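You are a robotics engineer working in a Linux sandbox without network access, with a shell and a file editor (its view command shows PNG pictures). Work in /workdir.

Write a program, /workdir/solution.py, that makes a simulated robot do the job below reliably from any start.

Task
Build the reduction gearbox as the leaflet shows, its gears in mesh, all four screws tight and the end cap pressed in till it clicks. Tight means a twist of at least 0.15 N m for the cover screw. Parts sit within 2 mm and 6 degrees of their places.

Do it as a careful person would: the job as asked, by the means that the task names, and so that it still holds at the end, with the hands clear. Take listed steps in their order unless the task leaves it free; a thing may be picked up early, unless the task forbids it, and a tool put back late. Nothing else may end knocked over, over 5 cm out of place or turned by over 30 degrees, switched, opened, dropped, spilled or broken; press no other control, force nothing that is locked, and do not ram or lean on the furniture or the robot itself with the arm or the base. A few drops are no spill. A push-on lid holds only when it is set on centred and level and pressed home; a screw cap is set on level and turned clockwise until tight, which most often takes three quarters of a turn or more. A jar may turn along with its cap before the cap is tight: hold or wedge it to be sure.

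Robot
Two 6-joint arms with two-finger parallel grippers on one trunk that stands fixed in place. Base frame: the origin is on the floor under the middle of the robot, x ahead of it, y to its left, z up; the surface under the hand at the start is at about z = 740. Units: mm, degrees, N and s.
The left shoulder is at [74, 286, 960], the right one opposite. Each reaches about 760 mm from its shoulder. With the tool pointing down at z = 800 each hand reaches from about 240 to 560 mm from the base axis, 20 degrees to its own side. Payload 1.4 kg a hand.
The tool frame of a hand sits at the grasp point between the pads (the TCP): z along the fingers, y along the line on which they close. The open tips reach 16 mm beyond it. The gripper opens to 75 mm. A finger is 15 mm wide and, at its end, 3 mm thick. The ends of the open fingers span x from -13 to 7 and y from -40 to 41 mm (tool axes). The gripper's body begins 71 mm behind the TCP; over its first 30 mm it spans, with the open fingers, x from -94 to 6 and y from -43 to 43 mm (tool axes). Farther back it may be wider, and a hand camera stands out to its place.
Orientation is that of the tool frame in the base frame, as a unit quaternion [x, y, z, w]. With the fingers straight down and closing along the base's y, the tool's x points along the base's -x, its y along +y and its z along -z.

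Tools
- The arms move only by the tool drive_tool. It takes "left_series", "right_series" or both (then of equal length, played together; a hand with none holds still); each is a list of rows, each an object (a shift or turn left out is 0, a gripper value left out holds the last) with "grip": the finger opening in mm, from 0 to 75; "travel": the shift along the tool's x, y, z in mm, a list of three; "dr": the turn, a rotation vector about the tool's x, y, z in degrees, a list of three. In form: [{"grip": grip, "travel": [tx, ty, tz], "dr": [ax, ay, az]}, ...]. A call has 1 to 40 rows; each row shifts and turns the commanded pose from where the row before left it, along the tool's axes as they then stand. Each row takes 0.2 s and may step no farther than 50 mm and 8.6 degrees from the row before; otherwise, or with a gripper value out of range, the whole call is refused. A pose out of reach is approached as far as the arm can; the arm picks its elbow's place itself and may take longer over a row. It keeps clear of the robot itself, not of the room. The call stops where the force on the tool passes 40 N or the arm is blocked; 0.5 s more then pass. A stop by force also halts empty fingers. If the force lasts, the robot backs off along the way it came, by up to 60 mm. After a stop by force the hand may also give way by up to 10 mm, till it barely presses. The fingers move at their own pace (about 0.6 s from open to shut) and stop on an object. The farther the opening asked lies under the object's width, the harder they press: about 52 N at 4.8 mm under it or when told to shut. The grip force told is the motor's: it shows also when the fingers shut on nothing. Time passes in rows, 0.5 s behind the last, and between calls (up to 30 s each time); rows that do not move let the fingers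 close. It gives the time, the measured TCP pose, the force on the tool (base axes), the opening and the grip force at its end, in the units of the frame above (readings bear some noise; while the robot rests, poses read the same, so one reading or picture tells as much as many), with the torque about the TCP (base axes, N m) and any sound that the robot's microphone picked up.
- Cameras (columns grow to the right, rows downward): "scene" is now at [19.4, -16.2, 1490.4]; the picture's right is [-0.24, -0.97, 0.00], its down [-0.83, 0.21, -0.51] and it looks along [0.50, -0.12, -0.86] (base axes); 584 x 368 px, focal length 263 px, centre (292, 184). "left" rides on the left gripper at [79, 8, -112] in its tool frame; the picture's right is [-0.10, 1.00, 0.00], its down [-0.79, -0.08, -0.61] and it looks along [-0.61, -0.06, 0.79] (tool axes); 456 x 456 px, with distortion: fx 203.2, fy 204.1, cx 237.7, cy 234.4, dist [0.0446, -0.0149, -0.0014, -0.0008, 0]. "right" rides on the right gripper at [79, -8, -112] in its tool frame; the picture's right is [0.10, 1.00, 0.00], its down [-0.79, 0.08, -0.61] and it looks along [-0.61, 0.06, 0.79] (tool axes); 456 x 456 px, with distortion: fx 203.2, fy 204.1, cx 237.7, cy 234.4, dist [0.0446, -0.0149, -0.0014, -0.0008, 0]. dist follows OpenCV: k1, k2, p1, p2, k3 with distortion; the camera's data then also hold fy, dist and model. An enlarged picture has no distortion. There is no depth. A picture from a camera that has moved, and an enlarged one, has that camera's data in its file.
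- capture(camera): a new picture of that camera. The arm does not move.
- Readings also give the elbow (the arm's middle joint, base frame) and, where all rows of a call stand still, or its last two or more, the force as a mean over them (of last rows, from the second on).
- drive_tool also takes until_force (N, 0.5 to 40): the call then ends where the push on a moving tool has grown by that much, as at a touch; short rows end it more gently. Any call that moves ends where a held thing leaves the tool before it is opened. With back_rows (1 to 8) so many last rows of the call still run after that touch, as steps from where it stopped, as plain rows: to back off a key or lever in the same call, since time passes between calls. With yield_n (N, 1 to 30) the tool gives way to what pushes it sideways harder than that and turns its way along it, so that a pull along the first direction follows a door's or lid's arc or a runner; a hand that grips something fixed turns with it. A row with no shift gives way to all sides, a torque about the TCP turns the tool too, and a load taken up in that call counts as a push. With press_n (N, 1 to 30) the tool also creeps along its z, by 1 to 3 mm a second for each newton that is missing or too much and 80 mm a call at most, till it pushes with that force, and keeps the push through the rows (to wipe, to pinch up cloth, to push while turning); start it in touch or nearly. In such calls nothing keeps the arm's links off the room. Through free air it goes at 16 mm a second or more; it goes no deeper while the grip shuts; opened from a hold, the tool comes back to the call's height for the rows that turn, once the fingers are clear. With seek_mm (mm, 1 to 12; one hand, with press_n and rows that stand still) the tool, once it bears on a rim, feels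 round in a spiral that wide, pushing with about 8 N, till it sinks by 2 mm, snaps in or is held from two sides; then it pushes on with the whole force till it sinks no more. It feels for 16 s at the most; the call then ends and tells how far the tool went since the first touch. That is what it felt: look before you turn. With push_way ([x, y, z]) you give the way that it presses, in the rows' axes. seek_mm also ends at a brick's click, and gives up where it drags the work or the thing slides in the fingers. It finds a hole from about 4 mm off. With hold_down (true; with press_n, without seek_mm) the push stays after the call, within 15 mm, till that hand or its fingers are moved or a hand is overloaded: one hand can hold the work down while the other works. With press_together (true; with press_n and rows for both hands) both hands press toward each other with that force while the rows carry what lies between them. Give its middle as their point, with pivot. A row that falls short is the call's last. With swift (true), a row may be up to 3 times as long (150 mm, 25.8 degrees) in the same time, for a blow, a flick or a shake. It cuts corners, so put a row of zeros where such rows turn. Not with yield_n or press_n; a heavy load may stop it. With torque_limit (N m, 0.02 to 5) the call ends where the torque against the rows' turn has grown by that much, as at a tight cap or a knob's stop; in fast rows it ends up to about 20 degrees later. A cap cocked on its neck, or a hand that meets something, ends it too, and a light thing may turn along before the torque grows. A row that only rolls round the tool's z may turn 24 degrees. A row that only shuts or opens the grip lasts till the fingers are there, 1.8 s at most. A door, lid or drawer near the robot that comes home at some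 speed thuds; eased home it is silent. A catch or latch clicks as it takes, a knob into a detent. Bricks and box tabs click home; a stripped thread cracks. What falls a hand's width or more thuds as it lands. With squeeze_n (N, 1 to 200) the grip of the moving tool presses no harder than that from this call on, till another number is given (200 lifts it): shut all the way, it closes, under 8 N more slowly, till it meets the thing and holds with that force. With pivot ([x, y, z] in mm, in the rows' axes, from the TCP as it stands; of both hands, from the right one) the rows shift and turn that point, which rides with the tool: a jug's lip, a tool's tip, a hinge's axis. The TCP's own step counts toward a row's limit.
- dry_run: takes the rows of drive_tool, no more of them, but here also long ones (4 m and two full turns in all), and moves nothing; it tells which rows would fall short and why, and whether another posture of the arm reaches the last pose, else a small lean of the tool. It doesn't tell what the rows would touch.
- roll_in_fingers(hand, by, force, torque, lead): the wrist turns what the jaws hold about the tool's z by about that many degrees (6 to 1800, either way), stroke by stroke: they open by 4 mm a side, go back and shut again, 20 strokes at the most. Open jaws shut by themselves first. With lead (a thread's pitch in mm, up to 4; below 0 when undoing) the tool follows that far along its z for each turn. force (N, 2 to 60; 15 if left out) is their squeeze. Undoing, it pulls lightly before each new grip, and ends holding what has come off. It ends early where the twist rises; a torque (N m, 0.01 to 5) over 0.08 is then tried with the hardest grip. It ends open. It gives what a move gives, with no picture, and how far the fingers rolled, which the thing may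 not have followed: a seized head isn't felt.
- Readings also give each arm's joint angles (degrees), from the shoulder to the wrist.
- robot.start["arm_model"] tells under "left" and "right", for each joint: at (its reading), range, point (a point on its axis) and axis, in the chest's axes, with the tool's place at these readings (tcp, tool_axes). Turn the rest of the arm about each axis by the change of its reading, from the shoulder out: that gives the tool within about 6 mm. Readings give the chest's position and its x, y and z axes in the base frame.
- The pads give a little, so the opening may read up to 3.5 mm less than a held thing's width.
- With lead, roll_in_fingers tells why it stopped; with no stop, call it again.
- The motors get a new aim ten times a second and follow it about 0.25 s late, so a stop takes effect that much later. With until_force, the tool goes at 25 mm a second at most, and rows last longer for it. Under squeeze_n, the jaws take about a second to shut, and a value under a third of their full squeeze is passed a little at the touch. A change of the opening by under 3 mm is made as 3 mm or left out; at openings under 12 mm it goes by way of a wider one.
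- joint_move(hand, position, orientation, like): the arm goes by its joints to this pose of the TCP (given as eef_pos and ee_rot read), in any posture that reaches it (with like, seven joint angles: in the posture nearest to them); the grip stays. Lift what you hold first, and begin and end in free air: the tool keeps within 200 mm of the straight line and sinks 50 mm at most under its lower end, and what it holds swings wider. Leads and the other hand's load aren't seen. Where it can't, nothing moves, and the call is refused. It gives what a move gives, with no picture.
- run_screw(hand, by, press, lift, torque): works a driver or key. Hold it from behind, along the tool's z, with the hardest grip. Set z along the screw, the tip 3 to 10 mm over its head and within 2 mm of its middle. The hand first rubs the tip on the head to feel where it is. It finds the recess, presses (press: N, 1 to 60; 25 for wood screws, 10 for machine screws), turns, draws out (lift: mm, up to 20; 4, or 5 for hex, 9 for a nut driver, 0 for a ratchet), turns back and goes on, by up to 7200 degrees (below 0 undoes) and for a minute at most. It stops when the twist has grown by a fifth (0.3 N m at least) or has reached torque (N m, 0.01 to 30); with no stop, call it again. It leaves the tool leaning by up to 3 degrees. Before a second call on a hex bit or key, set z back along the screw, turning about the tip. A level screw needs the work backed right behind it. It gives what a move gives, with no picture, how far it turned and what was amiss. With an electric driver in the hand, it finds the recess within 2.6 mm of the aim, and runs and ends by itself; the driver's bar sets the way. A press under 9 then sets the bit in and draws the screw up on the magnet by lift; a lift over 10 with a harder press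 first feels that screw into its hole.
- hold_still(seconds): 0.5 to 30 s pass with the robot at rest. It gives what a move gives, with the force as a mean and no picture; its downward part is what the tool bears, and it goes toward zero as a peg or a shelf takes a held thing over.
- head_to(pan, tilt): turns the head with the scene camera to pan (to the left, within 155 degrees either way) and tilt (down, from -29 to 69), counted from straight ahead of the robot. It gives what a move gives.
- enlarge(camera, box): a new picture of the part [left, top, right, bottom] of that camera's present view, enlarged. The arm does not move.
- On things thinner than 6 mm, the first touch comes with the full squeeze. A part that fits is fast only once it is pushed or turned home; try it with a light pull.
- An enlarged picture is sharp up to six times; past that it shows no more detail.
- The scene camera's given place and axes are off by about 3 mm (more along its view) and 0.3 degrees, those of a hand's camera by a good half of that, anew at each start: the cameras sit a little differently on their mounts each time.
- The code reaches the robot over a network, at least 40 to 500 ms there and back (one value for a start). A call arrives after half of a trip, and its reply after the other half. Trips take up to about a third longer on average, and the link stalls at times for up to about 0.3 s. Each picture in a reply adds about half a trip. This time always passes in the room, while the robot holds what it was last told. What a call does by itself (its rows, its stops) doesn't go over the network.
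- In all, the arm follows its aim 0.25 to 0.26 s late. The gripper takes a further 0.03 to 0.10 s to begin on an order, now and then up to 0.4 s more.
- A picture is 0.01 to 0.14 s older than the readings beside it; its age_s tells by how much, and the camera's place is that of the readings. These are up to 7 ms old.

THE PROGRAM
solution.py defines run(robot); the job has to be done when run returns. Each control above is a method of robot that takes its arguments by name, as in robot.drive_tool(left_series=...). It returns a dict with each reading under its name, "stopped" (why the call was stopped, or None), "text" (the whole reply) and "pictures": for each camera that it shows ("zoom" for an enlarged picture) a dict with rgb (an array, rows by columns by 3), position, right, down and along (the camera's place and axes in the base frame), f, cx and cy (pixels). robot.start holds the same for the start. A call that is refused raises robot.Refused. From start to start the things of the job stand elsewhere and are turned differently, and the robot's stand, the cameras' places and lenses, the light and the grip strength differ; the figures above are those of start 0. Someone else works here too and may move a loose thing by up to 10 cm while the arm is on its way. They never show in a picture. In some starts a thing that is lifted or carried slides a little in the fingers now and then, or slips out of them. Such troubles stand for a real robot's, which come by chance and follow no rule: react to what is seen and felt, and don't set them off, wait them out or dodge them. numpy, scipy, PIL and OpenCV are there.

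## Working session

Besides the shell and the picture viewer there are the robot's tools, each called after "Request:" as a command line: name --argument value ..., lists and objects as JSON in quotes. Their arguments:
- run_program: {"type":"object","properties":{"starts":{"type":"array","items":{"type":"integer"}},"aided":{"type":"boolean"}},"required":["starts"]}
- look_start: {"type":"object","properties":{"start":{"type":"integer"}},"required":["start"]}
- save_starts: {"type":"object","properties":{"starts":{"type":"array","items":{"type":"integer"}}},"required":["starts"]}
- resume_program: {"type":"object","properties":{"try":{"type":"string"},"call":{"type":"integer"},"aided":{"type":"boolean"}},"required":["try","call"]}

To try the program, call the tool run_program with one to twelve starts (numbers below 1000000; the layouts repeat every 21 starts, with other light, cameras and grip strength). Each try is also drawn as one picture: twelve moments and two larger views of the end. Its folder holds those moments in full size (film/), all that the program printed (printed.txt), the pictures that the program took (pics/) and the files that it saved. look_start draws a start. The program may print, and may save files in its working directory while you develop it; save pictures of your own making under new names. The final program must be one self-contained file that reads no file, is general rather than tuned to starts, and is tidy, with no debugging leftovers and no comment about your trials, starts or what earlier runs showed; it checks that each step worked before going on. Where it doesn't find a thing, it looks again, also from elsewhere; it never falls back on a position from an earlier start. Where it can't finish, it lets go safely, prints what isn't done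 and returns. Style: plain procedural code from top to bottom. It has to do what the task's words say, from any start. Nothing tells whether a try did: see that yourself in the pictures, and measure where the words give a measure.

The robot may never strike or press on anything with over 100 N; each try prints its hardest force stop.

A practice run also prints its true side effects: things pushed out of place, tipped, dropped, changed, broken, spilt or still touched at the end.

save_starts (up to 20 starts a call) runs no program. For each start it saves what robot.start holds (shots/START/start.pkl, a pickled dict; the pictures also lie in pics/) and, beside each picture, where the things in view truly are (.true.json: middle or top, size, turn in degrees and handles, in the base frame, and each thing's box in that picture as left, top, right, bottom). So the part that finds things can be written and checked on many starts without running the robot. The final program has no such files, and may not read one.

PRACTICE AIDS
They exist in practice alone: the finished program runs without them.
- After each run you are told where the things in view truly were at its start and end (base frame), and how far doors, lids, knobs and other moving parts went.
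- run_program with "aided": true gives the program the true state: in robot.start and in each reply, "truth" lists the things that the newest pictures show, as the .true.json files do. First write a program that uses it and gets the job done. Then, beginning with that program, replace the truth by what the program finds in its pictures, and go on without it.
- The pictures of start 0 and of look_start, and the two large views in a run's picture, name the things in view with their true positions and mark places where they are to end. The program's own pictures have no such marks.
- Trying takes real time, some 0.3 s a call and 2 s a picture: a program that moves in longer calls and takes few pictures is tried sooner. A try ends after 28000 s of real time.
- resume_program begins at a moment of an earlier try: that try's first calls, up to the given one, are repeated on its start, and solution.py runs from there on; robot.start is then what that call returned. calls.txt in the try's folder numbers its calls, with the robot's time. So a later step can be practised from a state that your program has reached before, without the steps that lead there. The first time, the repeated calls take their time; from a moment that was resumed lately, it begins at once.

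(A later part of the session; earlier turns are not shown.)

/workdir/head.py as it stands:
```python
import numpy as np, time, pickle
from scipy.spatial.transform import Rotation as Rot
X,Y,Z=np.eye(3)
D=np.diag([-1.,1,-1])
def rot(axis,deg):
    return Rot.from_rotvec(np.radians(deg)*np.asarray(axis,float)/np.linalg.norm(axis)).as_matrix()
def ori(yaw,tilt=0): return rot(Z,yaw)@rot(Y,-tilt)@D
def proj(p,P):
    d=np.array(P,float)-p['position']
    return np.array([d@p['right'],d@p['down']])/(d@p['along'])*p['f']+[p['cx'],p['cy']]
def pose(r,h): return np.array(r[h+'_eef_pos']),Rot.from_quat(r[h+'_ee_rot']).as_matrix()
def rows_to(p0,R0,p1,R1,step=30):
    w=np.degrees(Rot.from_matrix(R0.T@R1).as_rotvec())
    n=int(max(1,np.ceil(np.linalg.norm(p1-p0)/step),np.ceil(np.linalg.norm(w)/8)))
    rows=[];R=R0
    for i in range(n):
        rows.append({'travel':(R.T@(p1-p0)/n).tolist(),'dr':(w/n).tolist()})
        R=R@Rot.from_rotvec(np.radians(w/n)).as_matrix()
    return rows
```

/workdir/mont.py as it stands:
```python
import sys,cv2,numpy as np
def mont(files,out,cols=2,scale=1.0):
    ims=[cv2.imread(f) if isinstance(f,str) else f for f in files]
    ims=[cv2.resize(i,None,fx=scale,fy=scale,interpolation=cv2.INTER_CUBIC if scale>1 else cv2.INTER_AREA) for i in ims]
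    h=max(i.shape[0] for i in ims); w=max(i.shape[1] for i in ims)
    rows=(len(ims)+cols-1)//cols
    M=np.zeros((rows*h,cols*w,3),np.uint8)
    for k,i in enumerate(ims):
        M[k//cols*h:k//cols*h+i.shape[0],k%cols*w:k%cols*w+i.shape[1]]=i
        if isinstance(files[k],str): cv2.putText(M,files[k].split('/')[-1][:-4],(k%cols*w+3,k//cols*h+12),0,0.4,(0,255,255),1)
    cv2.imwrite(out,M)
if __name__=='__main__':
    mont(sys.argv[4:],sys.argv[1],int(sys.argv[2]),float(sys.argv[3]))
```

```bash
cd /workdir; cat runs/005*/printed.txt | grep -v "^right\|^chest\|^head\|elbow"; ls runs/005*/pics
```

```text
clock: 4.7
left_eef_pos: [480.0, 119.2, 900.3]
left_ee_rot: [0.171, 0.981, -0.016, 0.087]
left_contact_force: [-7.1, 3.7, -2.0]
left_wrist_torque: [-0.02, 0.04, 0.01]
left_opening: 74.9
left_grip_force: 0.1
left_joint angles: [23.1, 44.7, 0.0, 59.8, 65.3, 90.5, 3.3]
clock: 5.7
left_eef_pos: [480.0, 119.2, 900.3]
left_ee_rot: [0.171, 0.981, -0.016, 0.087]
left_contact_force: [-3.7, 0.7, -0.1]
left_mean force: [-3.35, 1.55, -0.61]
left_wrist_torque: [0.0, 0.02, 0.01]
left_opening: 74.9
left_grip_force: 0.0
left_joint angles: [23.1, 44.7, 0.0, 59.8, 65.3, 90.5, 3.3]
left joints allow a turn about the tool's z of: [120.0, -120.0]
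[1.0, 0, 0] 6.7 [479.7 119.5 900.4] [ 0.  -0.6 -0.4] [ 0.05 -0.15 -0.23] [3.8, -3.2, 1.4] [23.1, 44.6, 0.0, 59.9, 65.3, 90.5, 3.3] 6.6
[1.0, 0, 0] 7.7 [477.5 120.5 899.2] [ 2.6 -0.4  0.4] [ 0.09  0.07 -0.23] [4.1, -1.6, 0.2] [23.1, 44.2, 0.0, 60.8, 65.0, 90.5, 3.3] 7.4
[1.0, 0, 0] 8.7 [476.2 120.1 898.9] [ 3.7 -1.2  0.5] [ 0.08 -0.04 -0.12] [6.8, -1.8, 0.7] [23.2, 43.9, 0.0, 61.5, 64.7, 90.5, 3.3] 8.2
[1.0, 0, 0] 9.7 [475.4 121.3 899. ] [ 4.9 -0.4  0.2] [ 0.07 -0.04 -0.23] [3.9, -2.1, 0.4] [23.1, 43.6, 0.0, 62.0, 64.4, 90.5, 3.2] 8.9
[1.0, 0, 0] 10.7 [475.  121.7 898. ] [ 5.5 -0.1  1.1] [ 0.07 -0.04 -0.23] [4.0, -2.6, 0.4] [23.1, 43.3, 0.0, 62.6, 64.1, 90.5, 3.2] 9.7
[-1.0, 0, 0] 11.8 [475.5 121.  898.7] [ 4.7 -0.6  0.5] [ 0.05 -0.15 -0.23] [-4.8, 2.8, -1.6] [23.2, 43.4, 0.0, 62.3, 64.1, 90.5, 3.3] 11.2
[-1.0, 0, 0] 12.9 [477.4 120.1 900.5] [ 2.4 -0.8 -0.9] [ 0.03 -0.27 -0.23] [-2.7, 0.5, -0.7] [23.2, 43.7, 0.0, 61.5, 64.5, 90.5, 3.3] 12.0
[-1.0, 0, 0] 13.9 [477.4 120.1 900.6] [ 2.3 -0.8 -1. ] [ 0.02 -0.38 -0.23] [-3.2, 1.1, -1.3] [23.2, 43.7, 0.0, 61.5, 64.5, 90.5, 3.3] 12.9
[-1.0, 0, 0] 14.9 [478.7 119.7 899.8] [ 1.1 -0.7  0. ] [ 0.03 -0.27 -0.23] [-3.1, 1.3, -1.2] [23.2, 44.1, 0.0, 60.9, 64.7, 90.5, 3.3] 13.5
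[-1.0, 0, 0] 16.1 [479.5 119.2 900.5] [ 0.1 -0.9 -0.5] [ 0.04 -0.26 -0.11] [-7.2, 3.1, -2.2] [23.2, 44.5, 0.0, 60.1, 65.2, 90.5, 3.2] 14.3
[0, 1.0, 0] 17.1 [480.3 121.  900.4] [-0.   1.  -0.4] [ 0.03 -0.27 -0.23] [-3.2, 0.5, -0.5] [23.0, 44.5, 0.0, 60.1, 65.2, 90.5, 3.1] 15.7
[0, 1.0, 0] 18.1 [480.8 122.  900.3] [-0.1  2.2 -0.3] [ 0.05 -0.15 -0.23] [-0.4, -0.1, -0.1] [22.8, 44.5, 0.0, 60.1, 65.2, 90.4, 2.9] 16.5
[0, 1.0, 0] 19.1 [481.3 122.5 899.7] [-0.3  2.8  0.4] [ 0.05 -0.15 -0.23] [-3.8, 1.8, -0.8] [22.7, 44.6, 0.0, 60.0, 65.2, 90.4, 2.8] 17.1
[0, 1.0, 0] 20.1 [481.6 123.1 900. ] [-0.4  3.5  0.1] [ 0.03 -0.27 -0.23] [-3.4, 1.4, -0.6] [22.7, 44.7, 0.0, 59.8, 65.2, 90.4, 2.8] 17.8
[0, 1.0, 0] 21.1 [482.3 124.6 900.5] [-0.7  5.1 -0.4] [-0.08 -0.25 -0.22] [4.3, -1.7, 0.3] [22.5, 44.6, 0.0, 59.8, 65.3, 90.4, 2.6] 18.6
[0, -1.0, 0] 22.1 [481.7 123.4 899.8] [-0.4  3.8  0.3] [-0.06 -0.24  0.01] [-3.3, 1.8, -0.7] [22.6, 44.7, 0.0, 59.8, 65.3, 90.5, 2.6] 19.7
[0, -1.0, 0] 23.1 [480.8 123.  899.5] [0.4 3.1 0.4] [-0.04 -0.13  0.01] [3.7, -1.6, 0.2] [22.7, 44.7, 0.0, 60.0, 65.3, 90.5, 2.6] 20.4
[0, -1.0, 0] 24.1 [480.7 122.2 899.8] [0.1 2.3 0.2] [-0.03 -0.13  0.12] [-1.8, 0.3, 0.1] [22.8, 44.7, 0.0, 59.9, 65.4, 90.5, 2.7] 21.0
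[0, -1.0, 0] 25.1 [480.3 121.4 899.7] [0.2 1.4 0.3] [-0.03 -0.13  0.12] [-1.8, 2.4, -1.2] [22.9, 44.7, 0.0, 59.8, 65.3, 90.5, 2.8] 21.8
[0, -1.0, 0] 26.1 [479.6 120.1 899.6] [ 0.5 -0.   0.3] [-0.03 -0.13  0.12] [2.2, 0.2, 1.2] [23.1, 44.7, 0.0, 60.0, 65.3, 90.5, 2.9] 22.6
[0, 0, 1.0] 27.1 [479.1 119.3 899.4] [ 0.7 -1.   0.5] [ 0.1  -0.03  0.11] [-2.6, 1.5, -0.8] [23.2, 44.7, 0.0, 59.9, 65.3, 90.5, 3.0] 24.0
[0, 0, 1.0] 28.1 [480.4 119.4 898.6] [-0.3 -0.4  1.5] [ 0.08 -0.15  0.11] [-6.6, 2.5, -1.3] [23.1, 44.8, 0.0, 59.9, 65.1, 90.5, 3.0] 24.8
[0, 0, 1.0] 29.2 [480.2 119.  897.7] [-0.1 -0.9  2.4] [ 0.08 -0.15  0.11] [0.7, -0.4, 1.3] [23.2, 44.8, 0.0, 60.1, 64.9, 90.5, 3.0] 25.6
[0, 0, 1.0] 30.2 [479.9 118.9 896.2] [ 0.4 -1.1  3.8] [ 0.08 -0.15  0.11] [1.8, -0.2, 0.4] [23.2, 44.8, 0.0, 60.5, 64.6, 90.5, 3.0] 26.4
[0, 0, 1.0] 31.2 [480.2 119.4 895.7] [ 0.4 -0.5  4.3] [ 0.08 -0.15  0.11] [-3.1, 2.0, -0.8] [23.1, 44.9, 0.0, 60.4, 64.6, 90.5, 3.0] 27.1
[0, 0, -1.0] 32.2 [481.1 119.1 896.2] [-0.7 -0.5  4. ] [ 0.18 -0.28  0.1 ] [-2.4, 1.2, -0.5] [23.1, 45.0, 0.0, 60.2, 64.6, 90.5, 3.0] 28.3
[0, 0, -1.0] 33.2 [480.9 119.1 896.4] [-0.5 -0.5  3.7] [ 0.17 -0.28 -0.01] [2.3, -1.0, 1.1] [23.1, 44.9, 0.0, 60.3, 64.6, 90.5, 3.0] 29.2
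[0, 0, -1.0] 34.2 [480.8 119.6 896.9] [-0.3 -0.1  3.2] [ 0.07 -0.15 -0.  ] [-1.7, 0.5, -1.1] [23.1, 44.9, 0.0, 60.1, 64.7, 90.5, 3.0] 30.0
[0, 0, -1.0] 35.2 [479.9 119.7 897.7] [ 0.4 -0.3  2.3] [ 0.07 -0.15 -0.  ] [-5.4, 2.1, -1.0] [23.1, 44.8, 0.0, 60.2, 65.0, 90.5, 3.0] 31.0
[0, 0, -1.0] 36.2 [480.2 119.5 899.4] [-0.2 -0.4  0.7] [ 0.08 -0.15  0.11] [-1.1, 1.0, -1.8] [23.1, 44.8, 0.0, 59.8, 65.3, 90.5, 3.0] 31.8
still 39.0 [480.3 119.5 899.5] [-0.4 -0.4  0.6] [ 0.08 -0.15  0.11] [-1.8, 1.4, -0.8] [23.1, 44.8, 0.0, 59.8, 65.3, 90.5, 3.0] 34.5
36.1205735206604
37.25397062301636 {'position': array([391.2, 160.6, 995.5]), 'right': array([0.4326, 0.9015, 0.0168]), 'down': array([ 0.599 , -0.3012,  0.7419]), 'along': array([ 0.6739, -0.3108, -0.6702]), 'f': 412.2, 'cx': 246.6, 'cy': 345.4, 'age_s': 0.046, 'rgb': (456, 456, 3)}
clock: 41.3
left_eef_pos: [479.8, 120.5, 899.3]
left_ee_rot: [0.173, 0.981, -0.016, 0.086]
left_contact_force: [-0.7, 0.3, -1.8]
left_mean force: [-0.27, 0.09, -0.66]
left_wrist_torque: [-0.01, -0.03, -0.04]
left_opening: 20.1
left_grip_force: 0.0
left_joint angles: [23.0, 44.7, 0.0, 59.9, 65.3, 90.4, 3.0]
left joints allow a turn about the tool's z of: [120.0, -120.0]
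clock: 43.0
left_eef_pos: [479.8, 120.7, 900.1]
left_ee_rot: [0.173, 0.981, -0.016, 0.086]
left_contact_force: [-2.2, -0.3, -0.5]
left_mean force: [-1.67, 0.94, -0.96]
left_wrist_torque: [0.03, -0.03, 0.0]
left_opening: 0.0
left_grip_force: 40.9
left_joint angles: [23.0, 44.8, 0.0, 59.7, 65.5, 90.4, 3.0]
left joints allow a turn about the tool's z of: [120.0, -120.0]
clock: 44.8
left_eef_pos: [479.8, 120.7, 900.0]
left_ee_rot: [0.173, 0.981, -0.016, 0.086]
left_contact_force: [-0.7, 0.2, -0.6]
left_mean force: [-0.28, 0.08, -0.04]
left_wrist_torque: [0.0, 0.01, 0.01]
left_opening: 39.9
left_grip_force: 0.0
left_joint angles: [23.0, 44.8, 0.0, 59.7, 65.5, 90.4, 3.0]
left joints allow a turn about the tool's z of: [120.0, -120.0]
clock: 46.2
left_eef_pos: [400.6, -0.8, 1100.0]
left_ee_rot: [0.612, 0.613, -0.354, 0.353]
left_contact_force: [1.1, -0.9, -0.2]
left_wrist_torque: [0.04, 0.0, 0.07]
left_opening: 39.9
left_grip_force: 0.0
left_joint angles: [27.6, 16.4, 0.0, 72.5, 52.2, 39.8, -43.5]
2.63 times; it has an f, cx and cy of its own
000_left.json
000_left.png
000_right.json
000_right.png
000_scene.json
000_scene.png
043_left.json
043_left.png
044_zoom.json
044_zoom.png
047_left.json
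047_left.png
049_zoom.json
049_zoom.png
054_scene.json
054_scene.png
055_zoom.json
055_zoom.png
057_zoom.json
057_zoom.png
```

```bash
cd /workdir; P=runs/005_start1/pics; python3 mont.py v/a.png 3 1.1 $P/043_left.png $P/044_zoom.png $P/047_left.png $P/049_zoom.png $P/055_zoom.png $P/057_zoom.png
```

```text
(no output)
```

View /workdir/v/a.png

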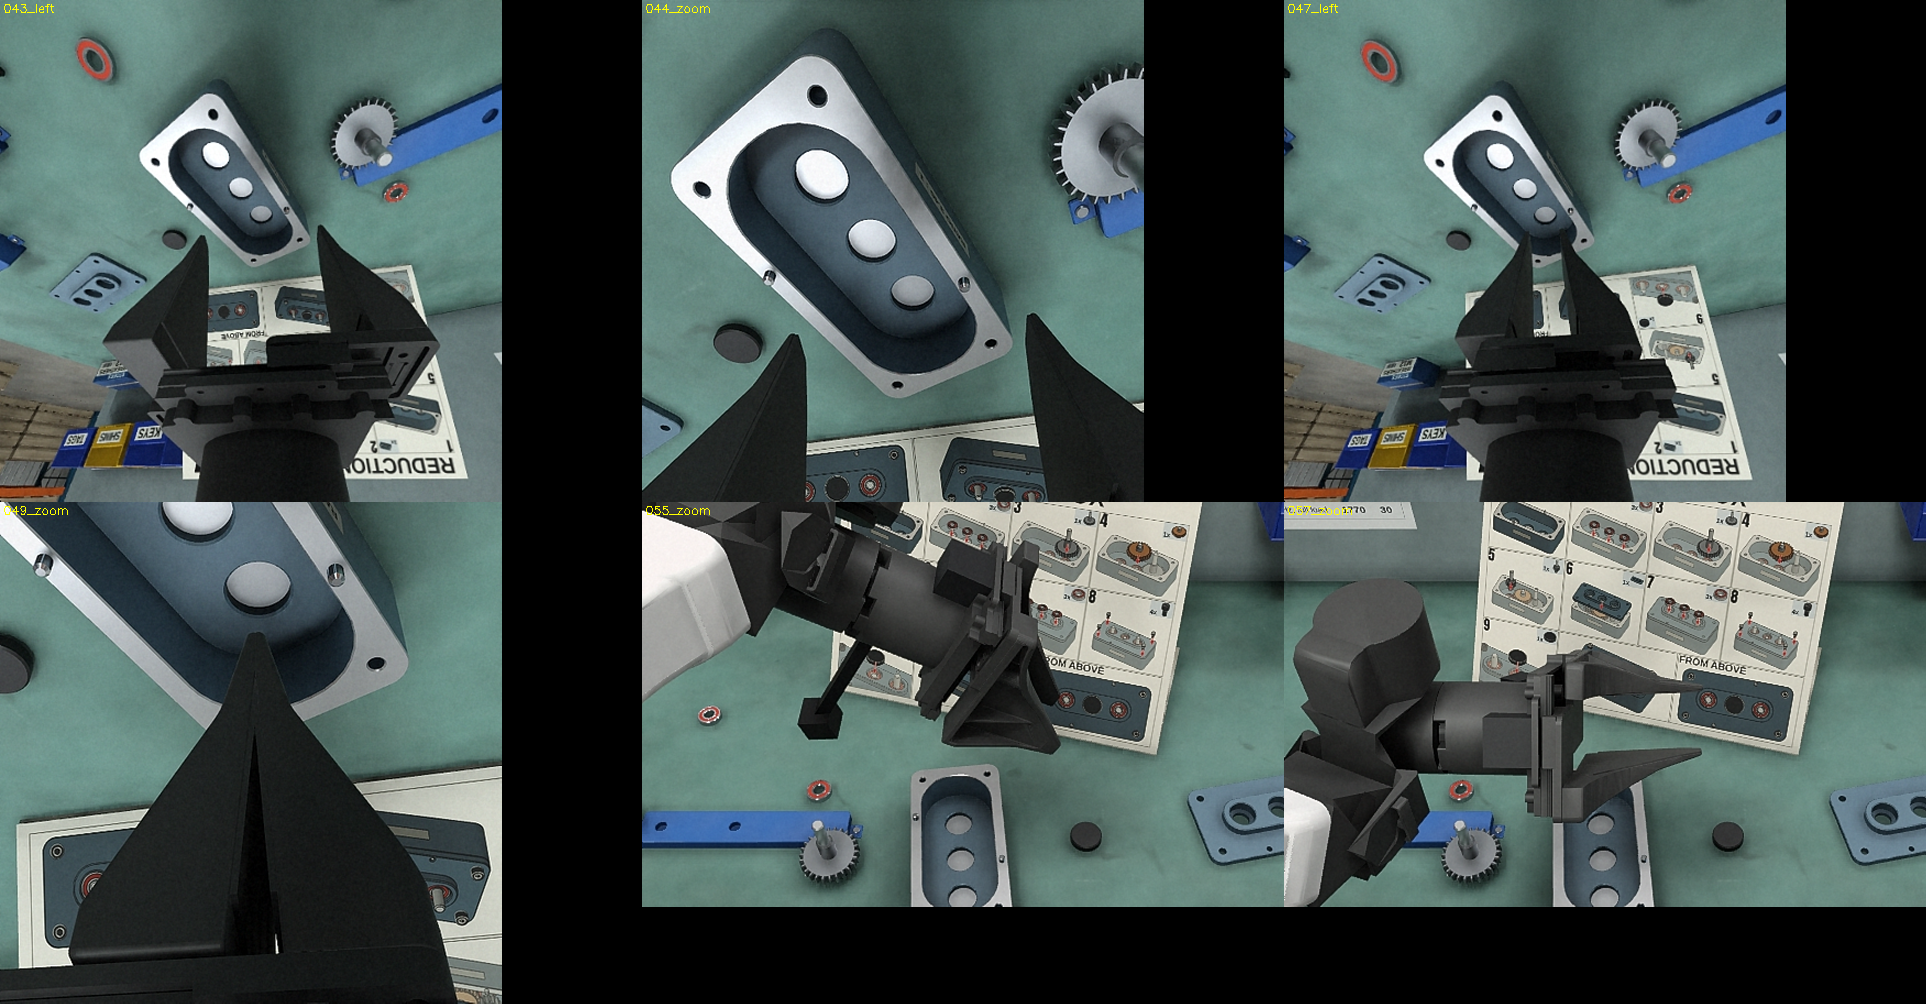

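```bash
cd /workdir; cat head.py > solution.py; cat >> solution.py <<'E'
def zoom(robot,p,cam,P,f):
    u,v=proj(p,P); H,W=p['rgb'].shape[:2]; k=p['f']/f
    u=np.clip(u,W/2*k,W-W/2*k); v=np.clip(v,H/2*k,H-H/2*k)
    r=robot.enlarge(camera=cam,box=[u-W/2*k,v-H/2*k,u+W/2*k,v+H/2*k])
    return r['pictures']['zoom'],r.get('truth')
def run(robot):
    t0=time.time()
    for h,s in (('left',1),('right',-1)):
        r=robot.joint_move(hand=h,position=[90,570*s,1000],orientation=Rot.from_matrix(ori(s*83)).as_quat().tolist())
    r=robot.head_to(pan=0,tilt=58)
    r=robot.capture(camera='scene')
    p=r['pictures']['scene']; truth=r['truth']
    tiles=[]
    for P in ([385,370,740],[385,0,740],[385,-390,740],[670,390,740],[670,0,740],[670,-410,740]):
        tiles.append(zoom(robot,p,'scene',P,950)[0])
    c=[t for t in truth if 'housing' in t['name']][0]['centre']
    hz=zoom(robot,p,'scene',c,1400)[0]
    pickle.dump(dict(full=p,tiles=tiles,truth=truth,housing=hz),open('survey.pkl','wb'))
    print(t0,time.time()-t0)
E
```

```text
(no output)
```

Request:
run_program --starts '[21,22,23,24,25,26,27,28,29,30]' --aided true

```text
start 21: the program ran to its end; ended at 8 s after 11 calls; force stops 0; side effects: none; picture: runs/006_start21/film.png
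truly, at the start (base frame, mm): gearbox housing middle [469.0, -63.0, 769.0], turned 88.0 degrees; sealed bearing middle [578.0, -189.0, 744.0], turned 119.0 degrees; sealed bearing middle [444.0, 195.0, 744.0], turned 5.0 degrees; sealed bearing middle [559.0, 20.0, 744.0], turned 156.0 degrees; sealed bearing middle [667.0, 161.0, 744.0], turned 147.0 degrees; sealed bearing middle [376.0, -101.0, 744.0], turned -180.0 degrees; sealed bearing middle [343.0, 103.0, 744.0], turned -141.0 degrees; output shaft middle [454.0, 106.0, 780.0], turned 137.0 degrees; cluster gear shaft middle [637.0, -114.0, 768.0], turned 160.0 degrees; input pinion shaft middle [340.0, 192.0, 780.0], turned -163.0 degrees; gearbox cover middle [607.0, -382.0, 749.0], turned 105.0 degrees; end cap middle [376.0, -244.0, 746.0], turned -134.0 degrees; cover screw middle [461.0, -305.0, 745.0], turned 116.0 degrees; cover screw middle [493.0, -376.0, 745.0], turned 0.0 degrees; cover screw middle [377.0, -423.0, 745.0], turned 1.0 degrees; cover screw middle [591.0, -543.0, 745.0], turned -170.0 degrees
truly, at the end (base frame, mm): gearbox housing middle [469.0, -63.0, 769.0], turned 88.0 degrees; sealed bearing middle [578.0, -189.0, 744.0], turned 119.0 degrees; sealed bearing middle [444.0, 195.0, 744.0], turned 5.0 degrees; sealed bearing middle [559.0, 20.0, 744.0], turned 156.0 degrees; sealed bearing middle [667.0, 161.0, 744.0], turned 147.0 degrees; sealed bearing middle [376.0, -101.0, 744.0], turned -180.0 degrees; sealed bearing middle [343.0, 103.0, 744.0], turned -141.0 degrees; output shaft middle [454.0, 106.0, 780.0], turned 137.0 degrees; cluster gear shaft middle [637.0, -114.0, 768.0], turned 160.0 degrees; input pinion shaft middle [340.0, 192.0, 780.0], turned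 -163.0 degrees; gearbox cover middle [607.0, -382.0, 749.0], turned 105.0 degrees; end cap middle [376.0, -244.0, 746.0], turned -134.0 degrees; cover screw middle [461.0, -305.0, 745.0], turned 116.0 degrees; cover screw middle [493.0, -376.0, 745.0], turned 0.0 degrees; cover screw middle [377.0, -423.0, 745.0], turned 1.0 degrees; cover screw middle [591.0, -543.0, 745.0], turned -170.0 degrees
1798266616.0348558 11.960245847702026

start 22: the program ran to its end; ended at 7 s after 11 calls; force stops 0; side effects: none; picture: runs/006_start22/film.png
truly, at the start (base frame, mm): gearbox housing middle [508.0, 82.0, 769.0], turned -174.0 degrees; sealed bearing middle [603.0, 249.0, 744.0], turned 80.0 degrees; sealed bearing middle [422.0, 367.0, 744.0], turned -84.0 degrees; sealed bearing middle [516.0, 473.0, 744.0], turned 164.0 degrees; sealed bearing middle [386.0, 456.0, 744.0], turned -108.0 degrees; sealed bearing middle [358.0, 30.0, 744.0], turned 119.0 degrees; sealed bearing middle [717.0, 406.0, 744.0], turned 84.0 degrees; output shaft middle [509.0, 219.0, 780.0], turned -52.0 degrees; cluster gear shaft middle [393.0, 277.0, 768.0], turned -42.0 degrees; input pinion shaft middle [545.0, 445.0, 783.0], turned -141.0 degrees; gearbox cover middle [571.0, -267.0, 749.0], turned 102.0 degrees; end cap middle [539.0, -51.0, 746.0], turned 22.0 degrees; cover screw middle [318.0, -56.0, 745.0], turned 84.0 degrees; cover screw middle [350.0, -178.0, 756.0], turned -90.0 degrees; cover screw middle [350.0, -222.0, 756.0], turned -90.0 degrees; cover screw middle [292.0, -214.0, 745.0], turned -104.0 degrees
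truly, at the end (base frame, mm): gearbox housing middle [508.0, 82.0, 769.0], turned -174.0 degrees; sealed bearing middle [603.0, 249.0, 744.0], turned 80.0 degrees; sealed bearing middle [422.0, 367.0, 744.0], turned -84.0 degrees; sealed bearing middle [516.0, 473.0, 744.0], turned 164.0 degrees; sealed bearing middle [386.0, 456.0, 744.0], turned -108.0 degrees; sealed bearing middle [358.0, 30.0, 744.0], turned 119.0 degrees; sealed bearing middle [717.0, 406.0, 744.0], turned 84.0 degrees; output shaft middle [509.0, 219.0, 780.0], turned -52.0 degrees; cluster gear shaft middle [393.0, 277.0, 768.0], turned -42.0 degrees; input pinion shaft middle [545.0, 445.0, 783.0], turned -141.0 degrees; gearbox cover middle [571.0, -267.0, 749.0], turned 102.0 degrees; end cap middle [539.0, -51.0, 746.0], turned 22.0 degrees; cover screw middle [318.0, -56.0, 745.0], turned 84.0 degrees
1798266614.9515266 10.5705087184906

start 23: the program ran to its end; ended at 12 s after 11 calls; force stops 0; side effects: none; picture: runs/006_start23/film.png
truly, at the start (base frame, mm): gearbox housing middle [499.0, 4.0, 769.0], turned -90.0 degrees; sealed bearing middle [356.0, -37.0, 744.0], turned -177.0 degrees; sealed bearing middle [471.0, 348.0, 744.0], turned 59.0 degrees; sealed bearing middle [603.0, 122.0, 744.0], turned -168.0 degrees; sealed bearing middle [413.0, 320.0, 744.0], turned 167.0 degrees; sealed bearing middle [456.0, 142.0, 744.0], turned -127.0 degrees; sealed bearing middle [388.0, 78.0, 744.0], turned 67.0 degrees; output shaft middle [394.0, 400.0, 780.0], turned 21.0 degrees; cluster gear shaft middle [612.0, -16.0, 768.0], turned -22.0 degrees; input pinion shaft middle [427.0, 246.0, 780.0], turned 84.0 degrees; gearbox cover middle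 [719.0, -311.0, 749.0], turned -176.0 degrees; end cap middle [470.0, -126.0, 746.0], turned -100.0 degrees; cover screw middle [556.0, -136.0, 745.0], turned -12.0 degrees; cover screw middle [400.0, -228.0, 756.0], turned -90.0 degrees; cover screw middle [400.0, -272.0, 756.0], turned -90.0 degrees; cover screw middle [330.0, -384.0, 745.0], turned -168.0 degrees
truly, at the end (base frame, mm): gearbox housing middle [499.0, 4.0, 769.0], turned -90.0 degrees; sealed bearing middle [356.0, -37.0, 744.0], turned -177.0 degrees; sealed bearing middle [471.0, 348.0, 744.0], turned 59.0 degrees; sealed bearing middle [603.0, 122.0, 744.0], turned -168.0 degrees; sealed bearing middle [413.0, 320.0, 744.0], turned 167.0 degrees; sealed bearing middle [456.0, 142.0, 744.0], turned -127.0 degrees; sealed bearing middle [388.0, 78.0, 744.0], turned 67.0 degrees; output shaft middle [394.0, 400.0, 780.0], turned 21.0 degrees; cluster gear shaft middle [612.0, -16.0, 768.0], turned -22.0 degrees; input pinion shaft middle [427.0, 246.0, 780.0], turned 84.0 degrees; gearbox cover middle [719.0, -311.0, 749.0], turned -176.0 degrees; end cap middle [470.0, -126.0, 746.0], turned -100.0 degrees; cover screw middle [556.0, -136.0, 745.0], turned -12.0 degrees; cover screw middle [330.0, -384.0, 745.0], turned -168.0 degrees
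1798266616.6056032 13.154191970825195

start 24: the program ran to its end; ended at 8 s after 11 calls; force stops 0; side effects: none; picture: runs/006_start24/film.png
truly, at the start (base frame, mm): gearbox housing middle [465.0, -74.0, 769.0], turned -94.0 degrees; sealed bearing middle [370.0, -38.0, 744.0], turned -49.0 degrees; sealed bearing middle [420.0, 315.0, 744.0], turned 73.0 degrees; sealed bearing middle [645.0, 58.0, 744.0], turned -135.0 degrees; sealed bearing middle [623.0, 133.0, 744.0], turned -173.0 degrees; sealed bearing middle [601.0, -25.0, 744.0], turned 70.0 degrees; sealed bearing middle [423.0, 124.0, 744.0], turned -90.0 degrees; output shaft middle [334.0, 142.0, 780.0], turned -138.0 degrees; cluster gear shaft middle [457.0, 236.0, 768.0], turned 45.0 degrees; input pinion shaft middle [365.0, 312.0, 780.0], turned 8.0 degrees; gearbox cover middle [580.0, -307.0, 749.0], turned 110.0 degrees; end cap middle [339.0, -229.0, 746.0], turned -67.0 degrees; cover screw middle [361.0, -111.0, 745.0], turned -76.0 degrees; cover screw middle [304.0, -156.0, 745.0], turned 133.0 degrees; cover screw middle [467.0, -344.0, 745.0], turned -147.0 degrees; cover screw middle [382.0, -514.0, 745.0], turned -2.0 degrees
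truly, at the end (base frame, mm): gearbox housing middle [465.0, -74.0, 769.0], turned -94.0 degrees; sealed bearing middle [370.0, -38.0, 744.0], turned -49.0 degrees; sealed bearing middle [420.0, 315.0, 744.0], turned 73.0 degrees; sealed bearing middle [645.0, 58.0, 744.0], turned -135.0 degrees; sealed bearing middle [623.0, 133.0, 744.0], turned -173.0 degrees; sealed bearing middle [601.0, -25.0, 744.0], turned 70.0 degrees; sealed bearing middle [423.0, 124.0, 744.0], turned -90.0 degrees; output shaft middle [334.0, 142.0, 780.0], turned -138.0 degrees; cluster gear shaft middle [457.0, 236.0, 768.0], turned 45.0 degrees; input pinion shaft middle [365.0, 312.0, 780.0], turned 8.0 degrees; gearbox cover middle [580.0, -307.0, 749.0], turned 110.0 degrees; end cap middle [339.0, -229.0, 746.0], turned -67.0 degrees; cover screw middle [361.0, -111.0, 745.0], turned -76.0 degrees; cover screw middle [304.0, -156.0, 745.0], turned 133.0 degrees; cover screw middle [467.0, -344.0, 745.0], turned -147.0 degrees; cover screw middle [382.0, -514.0, 745.0], turned -2.0 degrees
1798266678.1503782 10.300286769866943

start 25: the program ran to its end; ended at 8 s after 11 calls; force stops 0; side effects: none; picture: runs/006_start25/film.png
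truly, at the start (base frame, mm): gearbox housing middle [503.0, -191.0, 769.0], turned 61.0 degrees; sealed bearing middle [422.0, -50.0, 744.0], turned -154.0 degrees; sealed bearing middle [445.0, 302.0, 744.0], turned -17.0 degrees; sealed bearing middle [477.0, -2.0, 744.0], turned -77.0 degrees; sealed bearing middle [284.0, -109.0, 744.0], turned 106.0 degrees; sealed bearing middle [363.0, -17.0, 744.0], turned -48.0 degrees; sealed bearing middle [287.0, 157.0, 744.0], turned 0.0 degrees; output shaft middle [504.0, 208.0, 780.0], turned 140.0 degrees; cluster gear shaft middle [381.0, 205.0, 768.0], turned 63.0 degrees; input pinion shaft middle [400.0, 124.0, 780.0], turned 121.0 degrees; gearbox cover middle [571.0, -392.0, 749.0], turned -3.0 degrees; end cap middle [539.0, -1.0, 746.0], turned -127.0 degrees; cover screw middle [387.0, -106.0, 745.0], turned 0.0 degrees; cover screw middle [347.0, -187.0, 745.0], turned 73.0 degrees; cover screw middle [323.0, -379.0, 745.0], turned -79.0 degrees; cover screw middle [444.0, -380.0, 745.0], turned -71.0 degrees
truly, at the end (base frame, mm): gearbox housing middle [503.0, -191.0, 769.0], turned 61.0 degrees; sealed bearing middle [422.0, -50.0, 744.0], turned -154.0 degrees; sealed bearing middle [445.0, 302.0, 744.0], turned -17.0 degrees; sealed bearing middle [477.0, -2.0, 744.0], turned -77.0 degrees; sealed bearing middle [284.0, -109.0, 744.0], turned 106.0 degrees; sealed bearing middle [363.0, -17.0, 744.0], turned -48.0 degrees; sealed bearing middle [287.0, 157.0, 744.0], turned 0.0 degrees; output shaft middle [504.0, 208.0, 780.0], turned 140.0 degrees; cluster gear shaft middle [381.0, 205.0, 768.0], turned 63.0 degrees; input pinion shaft middle [400.0, 124.0, 780.0], turned 121.0 degrees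; gearbox cover middle [571.0, -392.0, 749.0], turned -3.0 degrees; end cap middle [539.0, -1.0, 746.0], turned -127.0 degrees; cover screw middle [387.0, -106.0, 745.0], turned 0.0 degrees; cover screw middle [347.0, -187.0, 745.0], turned 73.0 degrees; cover screw middle [323.0, -379.0, 745.0], turned -79.0 degrees; cover screw middle [444.0, -380.0, 745.0], turned -71.0 degrees
1798266619.4774878 11.52720022201538

start 26: the program ran to its end; ended at 6 s after 11 calls; force stops 0; side effects: none; picture: runs/006_start26/film.png
truly, at the start (base frame, mm): gearbox housing middle [682.0, -65.0, 769.0], turned -43.0 degrees; sealed bearing middle [499.0, 51.0, 744.0], turned -63.0 degrees; sealed bearing middle [412.0, 68.0, 744.0], turned 170.0 degrees; sealed bearing middle [563.0, 217.0, 744.0], turned -121.0 degrees; sealed bearing middle [619.0, 341.0, 744.0], turned 72.0 degrees; sealed bearing middle [783.0, 262.0, 744.0], turned -81.0 degrees; sealed bearing middle [445.0, 220.0, 744.0], turned -6.0 degrees; output shaft middle [763.0, 90.0, 780.0], turned 96.0 degrees; cluster gear shaft middle [517.0, 75.0, 768.0], turned -122.0 degrees; input pinion shaft middle [508.0, 284.0, 780.0], turned -166.0 degrees; gearbox cover middle [688.0, -358.0, 749.0], turned -80.0 degrees; end cap middle [532.0, -14.0, 746.0], turned -160.0 degrees; cover screw middle [550.0, -165.0, 745.0], turned -17.0 degrees; cover screw middle [534.0, -281.0, 746.0], turned 27.0 degrees; cover screw middle [473.0, -315.0, 746.0], turned 44.0 degrees; cover screw middle [474.0, -365.0, 745.0], turned -112.0 degrees
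truly, at the end (base frame, mm): gearbox housing middle [682.0, -65.0, 769.0], turned -43.0 degrees; sealed bearing middle [499.0, 51.0, 744.0], turned -63.0 degrees; sealed bearing middle [412.0, 68.0, 744.0], turned 170.0 degrees; sealed bearing middle [563.0, 217.0, 744.0], turned -121.0 degrees; sealed bearing middle [619.0, 341.0, 744.0], turned 72.0 degrees; sealed bearing middle [783.0, 262.0, 744.0], turned -81.0 degrees; sealed bearing middle [445.0, 220.0, 744.0], turned -6.0 degrees; output shaft middle [763.0, 90.0, 780.0], turned 96.0 degrees; cluster gear shaft middle [517.0, 75.0, 768.0], turned -122.0 degrees; input pinion shaft middle [508.0, 284.0, 780.0], turned -166.0 degrees; gearbox cover middle [688.0, -358.0, 749.0], turned -80.0 degrees; end cap middle [532.0, -14.0, 746.0], turned -160.0 degrees; cover screw middle [550.0, -165.0, 745.0], turned -17.0 degrees; cover screw middle [534.0, -281.0, 746.0], turned 27.0 degrees; cover screw middle [473.0, -315.0, 746.0], turned 44.0 degrees; cover screw middle [474.0, -365.0, 745.0], turned -112.0 degrees
1798266678.0735211 10.060338258743286

start 27: the program ran to its end; ended at 6 s after 11 calls; force stops 0; side effects: none; picture: runs/006_start27/film.png
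truly, at the start (base frame, mm): gearbox housing middle [528.0, -198.0, 769.0], turned 24.0 degrees; sealed bearing middle [508.0, 418.0, 744.0], turned -126.0 degrees; sealed bearing middle [614.0, 7.0, 744.0], turned -153.0 degrees; sealed bearing middle [413.0, 193.0, 744.0], turned 17.0 degrees; sealed bearing middle [383.0, -41.0, 744.0], turned 47.0 degrees; sealed bearing middle [454.0, 247.0, 744.0], turned -177.0 degrees; sealed bearing middle [325.0, -46.0, 744.0], turned -71.0 degrees; output shaft middle [359.0, 302.0, 780.0], turned 89.0 degrees; cluster gear shaft middle [530.0, 14.0, 768.0], turned 47.0 degrees; input pinion shaft middle [350.0, 138.0, 780.0], turned 48.0 degrees; gearbox cover middle [605.0, -433.0, 749.0], turned -59.0 degrees; end cap middle [340.0, -130.0, 746.0], turned 3.0 degrees; cover screw middle [404.0, 29.0, 745.0], turned 129.0 degrees; cover screw middle [350.0, -278.0, 756.0], turned -90.0 degrees; cover screw middle [350.0, -322.0, 756.0], turned -90.0 degrees; cover screw middle [410.0, -307.0, 745.0], turned -41.0 degrees
truly, at the end (base frame, mm): gearbox housing middle [528.0, -198.0, 769.0], turned 24.0 degrees; sealed bearing middle [508.0, 418.0, 744.0], turned -126.0 degrees; sealed bearing middle [614.0, 7.0, 744.0], turned -153.0 degrees; sealed bearing middle [413.0, 193.0, 744.0], turned 17.0 degrees; sealed bearing middle [383.0, -41.0, 744.0], turned 47.0 degrees; sealed bearing middle [454.0, 247.0, 744.0], turned -177.0 degrees; sealed bearing middle [325.0, -46.0, 744.0], turned -71.0 degrees; output shaft middle [359.0, 302.0, 780.0], turned 89.0 degrees; cluster gear shaft middle [530.0, 14.0, 768.0], turned 47.0 degrees; input pinion shaft middle [350.0, 138.0, 780.0], turned 48.0 degrees;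 gearbox cover middle [605.0, -433.0, 749.0], turned -59.0 degrees; end cap middle [340.0, -130.0, 746.0], turned 3.0 degrees; cover screw middle [404.0, 29.0, 745.0], turned 129.0 degrees; cover screw middle [350.0, -278.0, 756.0], turned -90.0 degrees; cover screw middle [410.0, -307.0, 745.0], turned -41.0 degrees; red hex key middle [440.0, -390.0, 796.0], turned -90.0 degrees
1798266646.2423935 11.74498462677002

start 28: the program ran to its end; ended at 8 s after 11 calls; force stops 0; side effects: none; picture: runs/006_start28/film.png
truly, at the start (base frame, mm): gearbox housing middle [486.0, -152.0, 769.0], turned -103.0 degrees; sealed bearing middle [370.0, -7.0, 744.0], turned -110.0 degrees; sealed bearing middle [502.0, 108.0, 744.0], turned 61.0 degrees; sealed bearing middle [312.0, 62.0, 744.0], turned -163.0 degrees; sealed bearing middle [332.0, -83.0, 744.0], turned 28.0 degrees; sealed bearing middle [312.0, 237.0, 744.0], turned 97.0 degrees; sealed bearing middle [452.0, 269.0, 744.0], turned 116.0 degrees; output shaft middle [405.0, 86.0, 780.0], turned -178.0 degrees; cluster gear shaft middle [352.0, -96.0, 768.0], turned -64.0 degrees; input pinion shaft middle [584.0, 204.0, 780.0], turned -177.0 degrees; gearbox cover middle [554.0, -372.0, 749.0], turned 102.0 degrees; end cap middle [654.0, -175.0, 746.0], turned 133.0 degrees; cover screw middle [443.0, -300.0, 745.0], turned -74.0 degrees; cover screw middle [427.0, -343.0, 745.0], turned 79.0 degrees; cover screw middle [460.0, -419.0, 745.0], turned -43.0 degrees; cover screw middle [506.0, -535.0, 745.0], turned -97.0 degrees
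truly, at the end (base frame, mm): gearbox housing middle [486.0, -152.0, 769.0], turned -103.0 degrees; sealed bearing middle [370.0, -7.0, 744.0], turned -110.0 degrees; sealed bearing middle [502.0, 108.0, 744.0], turned 61.0 degrees; sealed bearing middle [312.0, 62.0, 744.0], turned -163.0 degrees; sealed bearing middle [332.0, -83.0, 744.0], turned 28.0 degrees; sealed bearing middle [312.0, 237.0, 744.0], turned 97.0 degrees; sealed bearing middle [452.0, 269.0, 744.0], turned 116.0 degrees; output shaft middle [405.0, 86.0, 780.0], turned -178.0 degrees; cluster gear shaft middle [352.0, -96.0, 768.0], turned -64.0 degrees; input pinion shaft middle [584.0, 204.0, 780.0], turned -177.0 degrees; gearbox cover middle [554.0, -372.0, 749.0], turned 102.0 degrees; end cap middle [654.0, -175.0, 746.0], turned 133.0 degrees; cover screw middle [443.0, -300.0, 745.0], turned -74.0 degrees; cover screw middle [427.0, -343.0, 745.0], turned 79.0 degrees; cover screw middle [460.0, -419.0, 745.0], turned -43.0 degrees; cover screw middle [506.0, -535.0, 745.0], turned -97.0 degrees
1798266647.1027968 11.452511072158813

start 29: the program ran to its end; ended at 7 s after 11 calls; force stops 0; side effects: none; picture: runs/006_start29/film.png
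truly, at the start (base frame, mm): gearbox housing middle [443.0, 28.0, 769.0], turned -39.0 degrees; sealed bearing middle [538.0, 268.0, 744.0], turned 106.0 degrees; sealed bearing middle [609.0, 38.0, 744.0], turned 50.0 degrees; sealed bearing middle [445.0, 190.0, 744.0], turned 0.0 degrees; sealed bearing middle [497.0, 220.0, 744.0], turned 102.0 degrees; sealed bearing middle [394.0, 218.0, 744.0], turned -80.0 degrees; sealed bearing middle [664.0, 408.0, 744.0], turned 107.0 degrees; output shaft middle [452.0, 312.0, 780.0], turned -165.0 degrees; cluster gear shaft middle [703.0, 283.0, 768.0], turned -173.0 degrees; input pinion shaft middle [502.0, 197.0, 757.0], turned -90.0 degrees; gearbox cover middle [578.0, -262.0, 749.0], turned 95.0 degrees; end cap middle [524.0, -121.0, 746.0], turned 67.0 degrees; cover screw middle [451.0, -112.0, 745.0], turned -30.0 degrees; cover screw middle [400.0, -228.0, 756.0], turned -90.0 degrees; cover screw middle [332.0, -273.0, 745.0], turned 138.0 degrees; cover screw middle [501.0, -408.0, 745.0], turned 115.0 degrees
truly, at the end (base frame, mm): gearbox housing middle [443.0, 28.0, 769.0], turned -39.0 degrees; sealed bearing middle [538.0, 268.0, 744.0], turned 106.0 degrees; sealed bearing middle [609.0, 38.0, 744.0], turned 50.0 degrees; sealed bearing middle [445.0, 190.0, 744.0], turned 0.0 degrees; sealed bearing middle [497.0, 220.0, 744.0], turned 102.0 degrees; sealed bearing middle [394.0, 218.0, 744.0], turned -80.0 degrees; sealed bearing middle [664.0, 408.0, 744.0], turned 107.0 degrees; output shaft middle [452.0, 312.0, 780.0], turned -165.0 degrees; cluster gear shaft middle [703.0, 283.0, 768.0], turned -173.0 degrees; input pinion shaft middle [502.0, 197.0, 757.0], turned -90.0 degrees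; gearbox cover middle [578.0, -262.0, 749.0], turned 95.0 degrees; end cap middle [524.0, -121.0, 746.0], turned 67.0 degrees; cover screw middle [451.0, -112.0, 745.0], turned -30.0 degrees
1798266646.8708029 10.806125402450562

start 30: the program ran to its end; ended at 5 s after 11 calls; force stops 0; side effects: none; picture: runs/006_start30/film.png
truly, at the start (base frame, mm): gearbox housing middle [545.0, -88.0, 769.0], turned 89.0 degrees; sealed bearing middle [382.0, -73.0, 744.0], turned 122.0 degrees; sealed bearing middle [642.0, -282.0, 744.0], turned -124.0 degrees; sealed bearing middle [442.0, 181.0, 744.0], turned -95.0 degrees; sealed bearing middle [641.0, 328.0, 744.0], turned 106.0 degrees; sealed bearing middle [494.0, 75.0, 744.0], turned -123.0 degrees; output shaft middle [387.0, 248.0, 780.0], turned 136.0 degrees; cluster gear shaft middle [666.0, -93.0, 768.0], turned -178.0 degrees; input pinion shaft middle [432.0, 18.0, 780.0], turned -31.0 degrees; gearbox cover middle [663.0, -434.0, 749.0], turned -122.0 degrees; end cap middle [368.0, -154.0, 746.0], turned 103.0 degrees; cover screw middle [457.0, -49.0, 745.0], turned -147.0 degrees; cover screw middle [459.0, -173.0, 745.0], turned -120.0 degrees; cover screw middle [496.0, -273.0, 745.0], turned -73.0 degrees; cover screw middle [504.0, -317.0, 745.0], turned 120.0 degrees; red hex key middle [490.0, -440.0, 796.0], turned -90.0 degrees
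truly, at the end (base frame, mm): gearbox housing middle [545.0, -88.0, 769.0], turned 89.0 degrees; sealed bearing middle [382.0, -73.0, 744.0], turned 122.0 degrees; sealed bearing middle [642.0, -282.0, 744.0], turned -124.0 degrees; sealed bearing middle [528.0, 218.0, 744.0], turned 93.0 degrees; sealed bearing middle [442.0, 181.0, 744.0], turned -95.0 degrees; sealed bearing middle [641.0, 328.0, 744.0], turned 106.0 degrees; sealed bearing middle [494.0, 75.0, 744.0], turned -123.0 degrees; output shaft middle [387.0, 248.0, 780.0], turned 136.0 degrees; cluster gear shaft middle [666.0, -93.0, 768.0], turned -178.0 degrees; input pinion shaft middle [432.0, 18.0, 780.0], turned -31.0 degrees; gearbox cover middle [663.0, -434.0, 749.0], turned -122.0 degrees; end cap middle [368.0, -154.0, 746.0], turned 103.0 degrees; cover screw middle [457.0, -49.0, 745.0], turned -147.0 degrees; cover screw middle [459.0, -173.0, 745.0], turned -120.0 degrees; cover screw middle [496.0, -273.0, 745.0], turned -73.0 degrees; cover screw middle [504.0, -317.0, 745.0], turned 120.0 degrees
1798266648.8566391 9.877432346343994
```

```bash
cd /workdir; ls runs; cat runs/*start2[1-9]/printed.txt
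```

```text
002_start1
003_start1
004_start1
005_start1
006_start21
006_start22
006_start23
006_start24
006_start25
006_start26
006_start27
006_start28
006_start29
006_start30
1798266616.0348558 11.960245847702026
1798266614.9515266 10.5705087184906
1798266616.6056032 13.154191970825195
1798266678.1503782 10.300286769866943
1798266619.4774878 11.52720022201538
1798266678.0735211 10.060338258743286
1798266646.2423935 11.74498462677002
1798266647.1027968 11.452511072158813
1798266646.8708029 10.806125402450562
```

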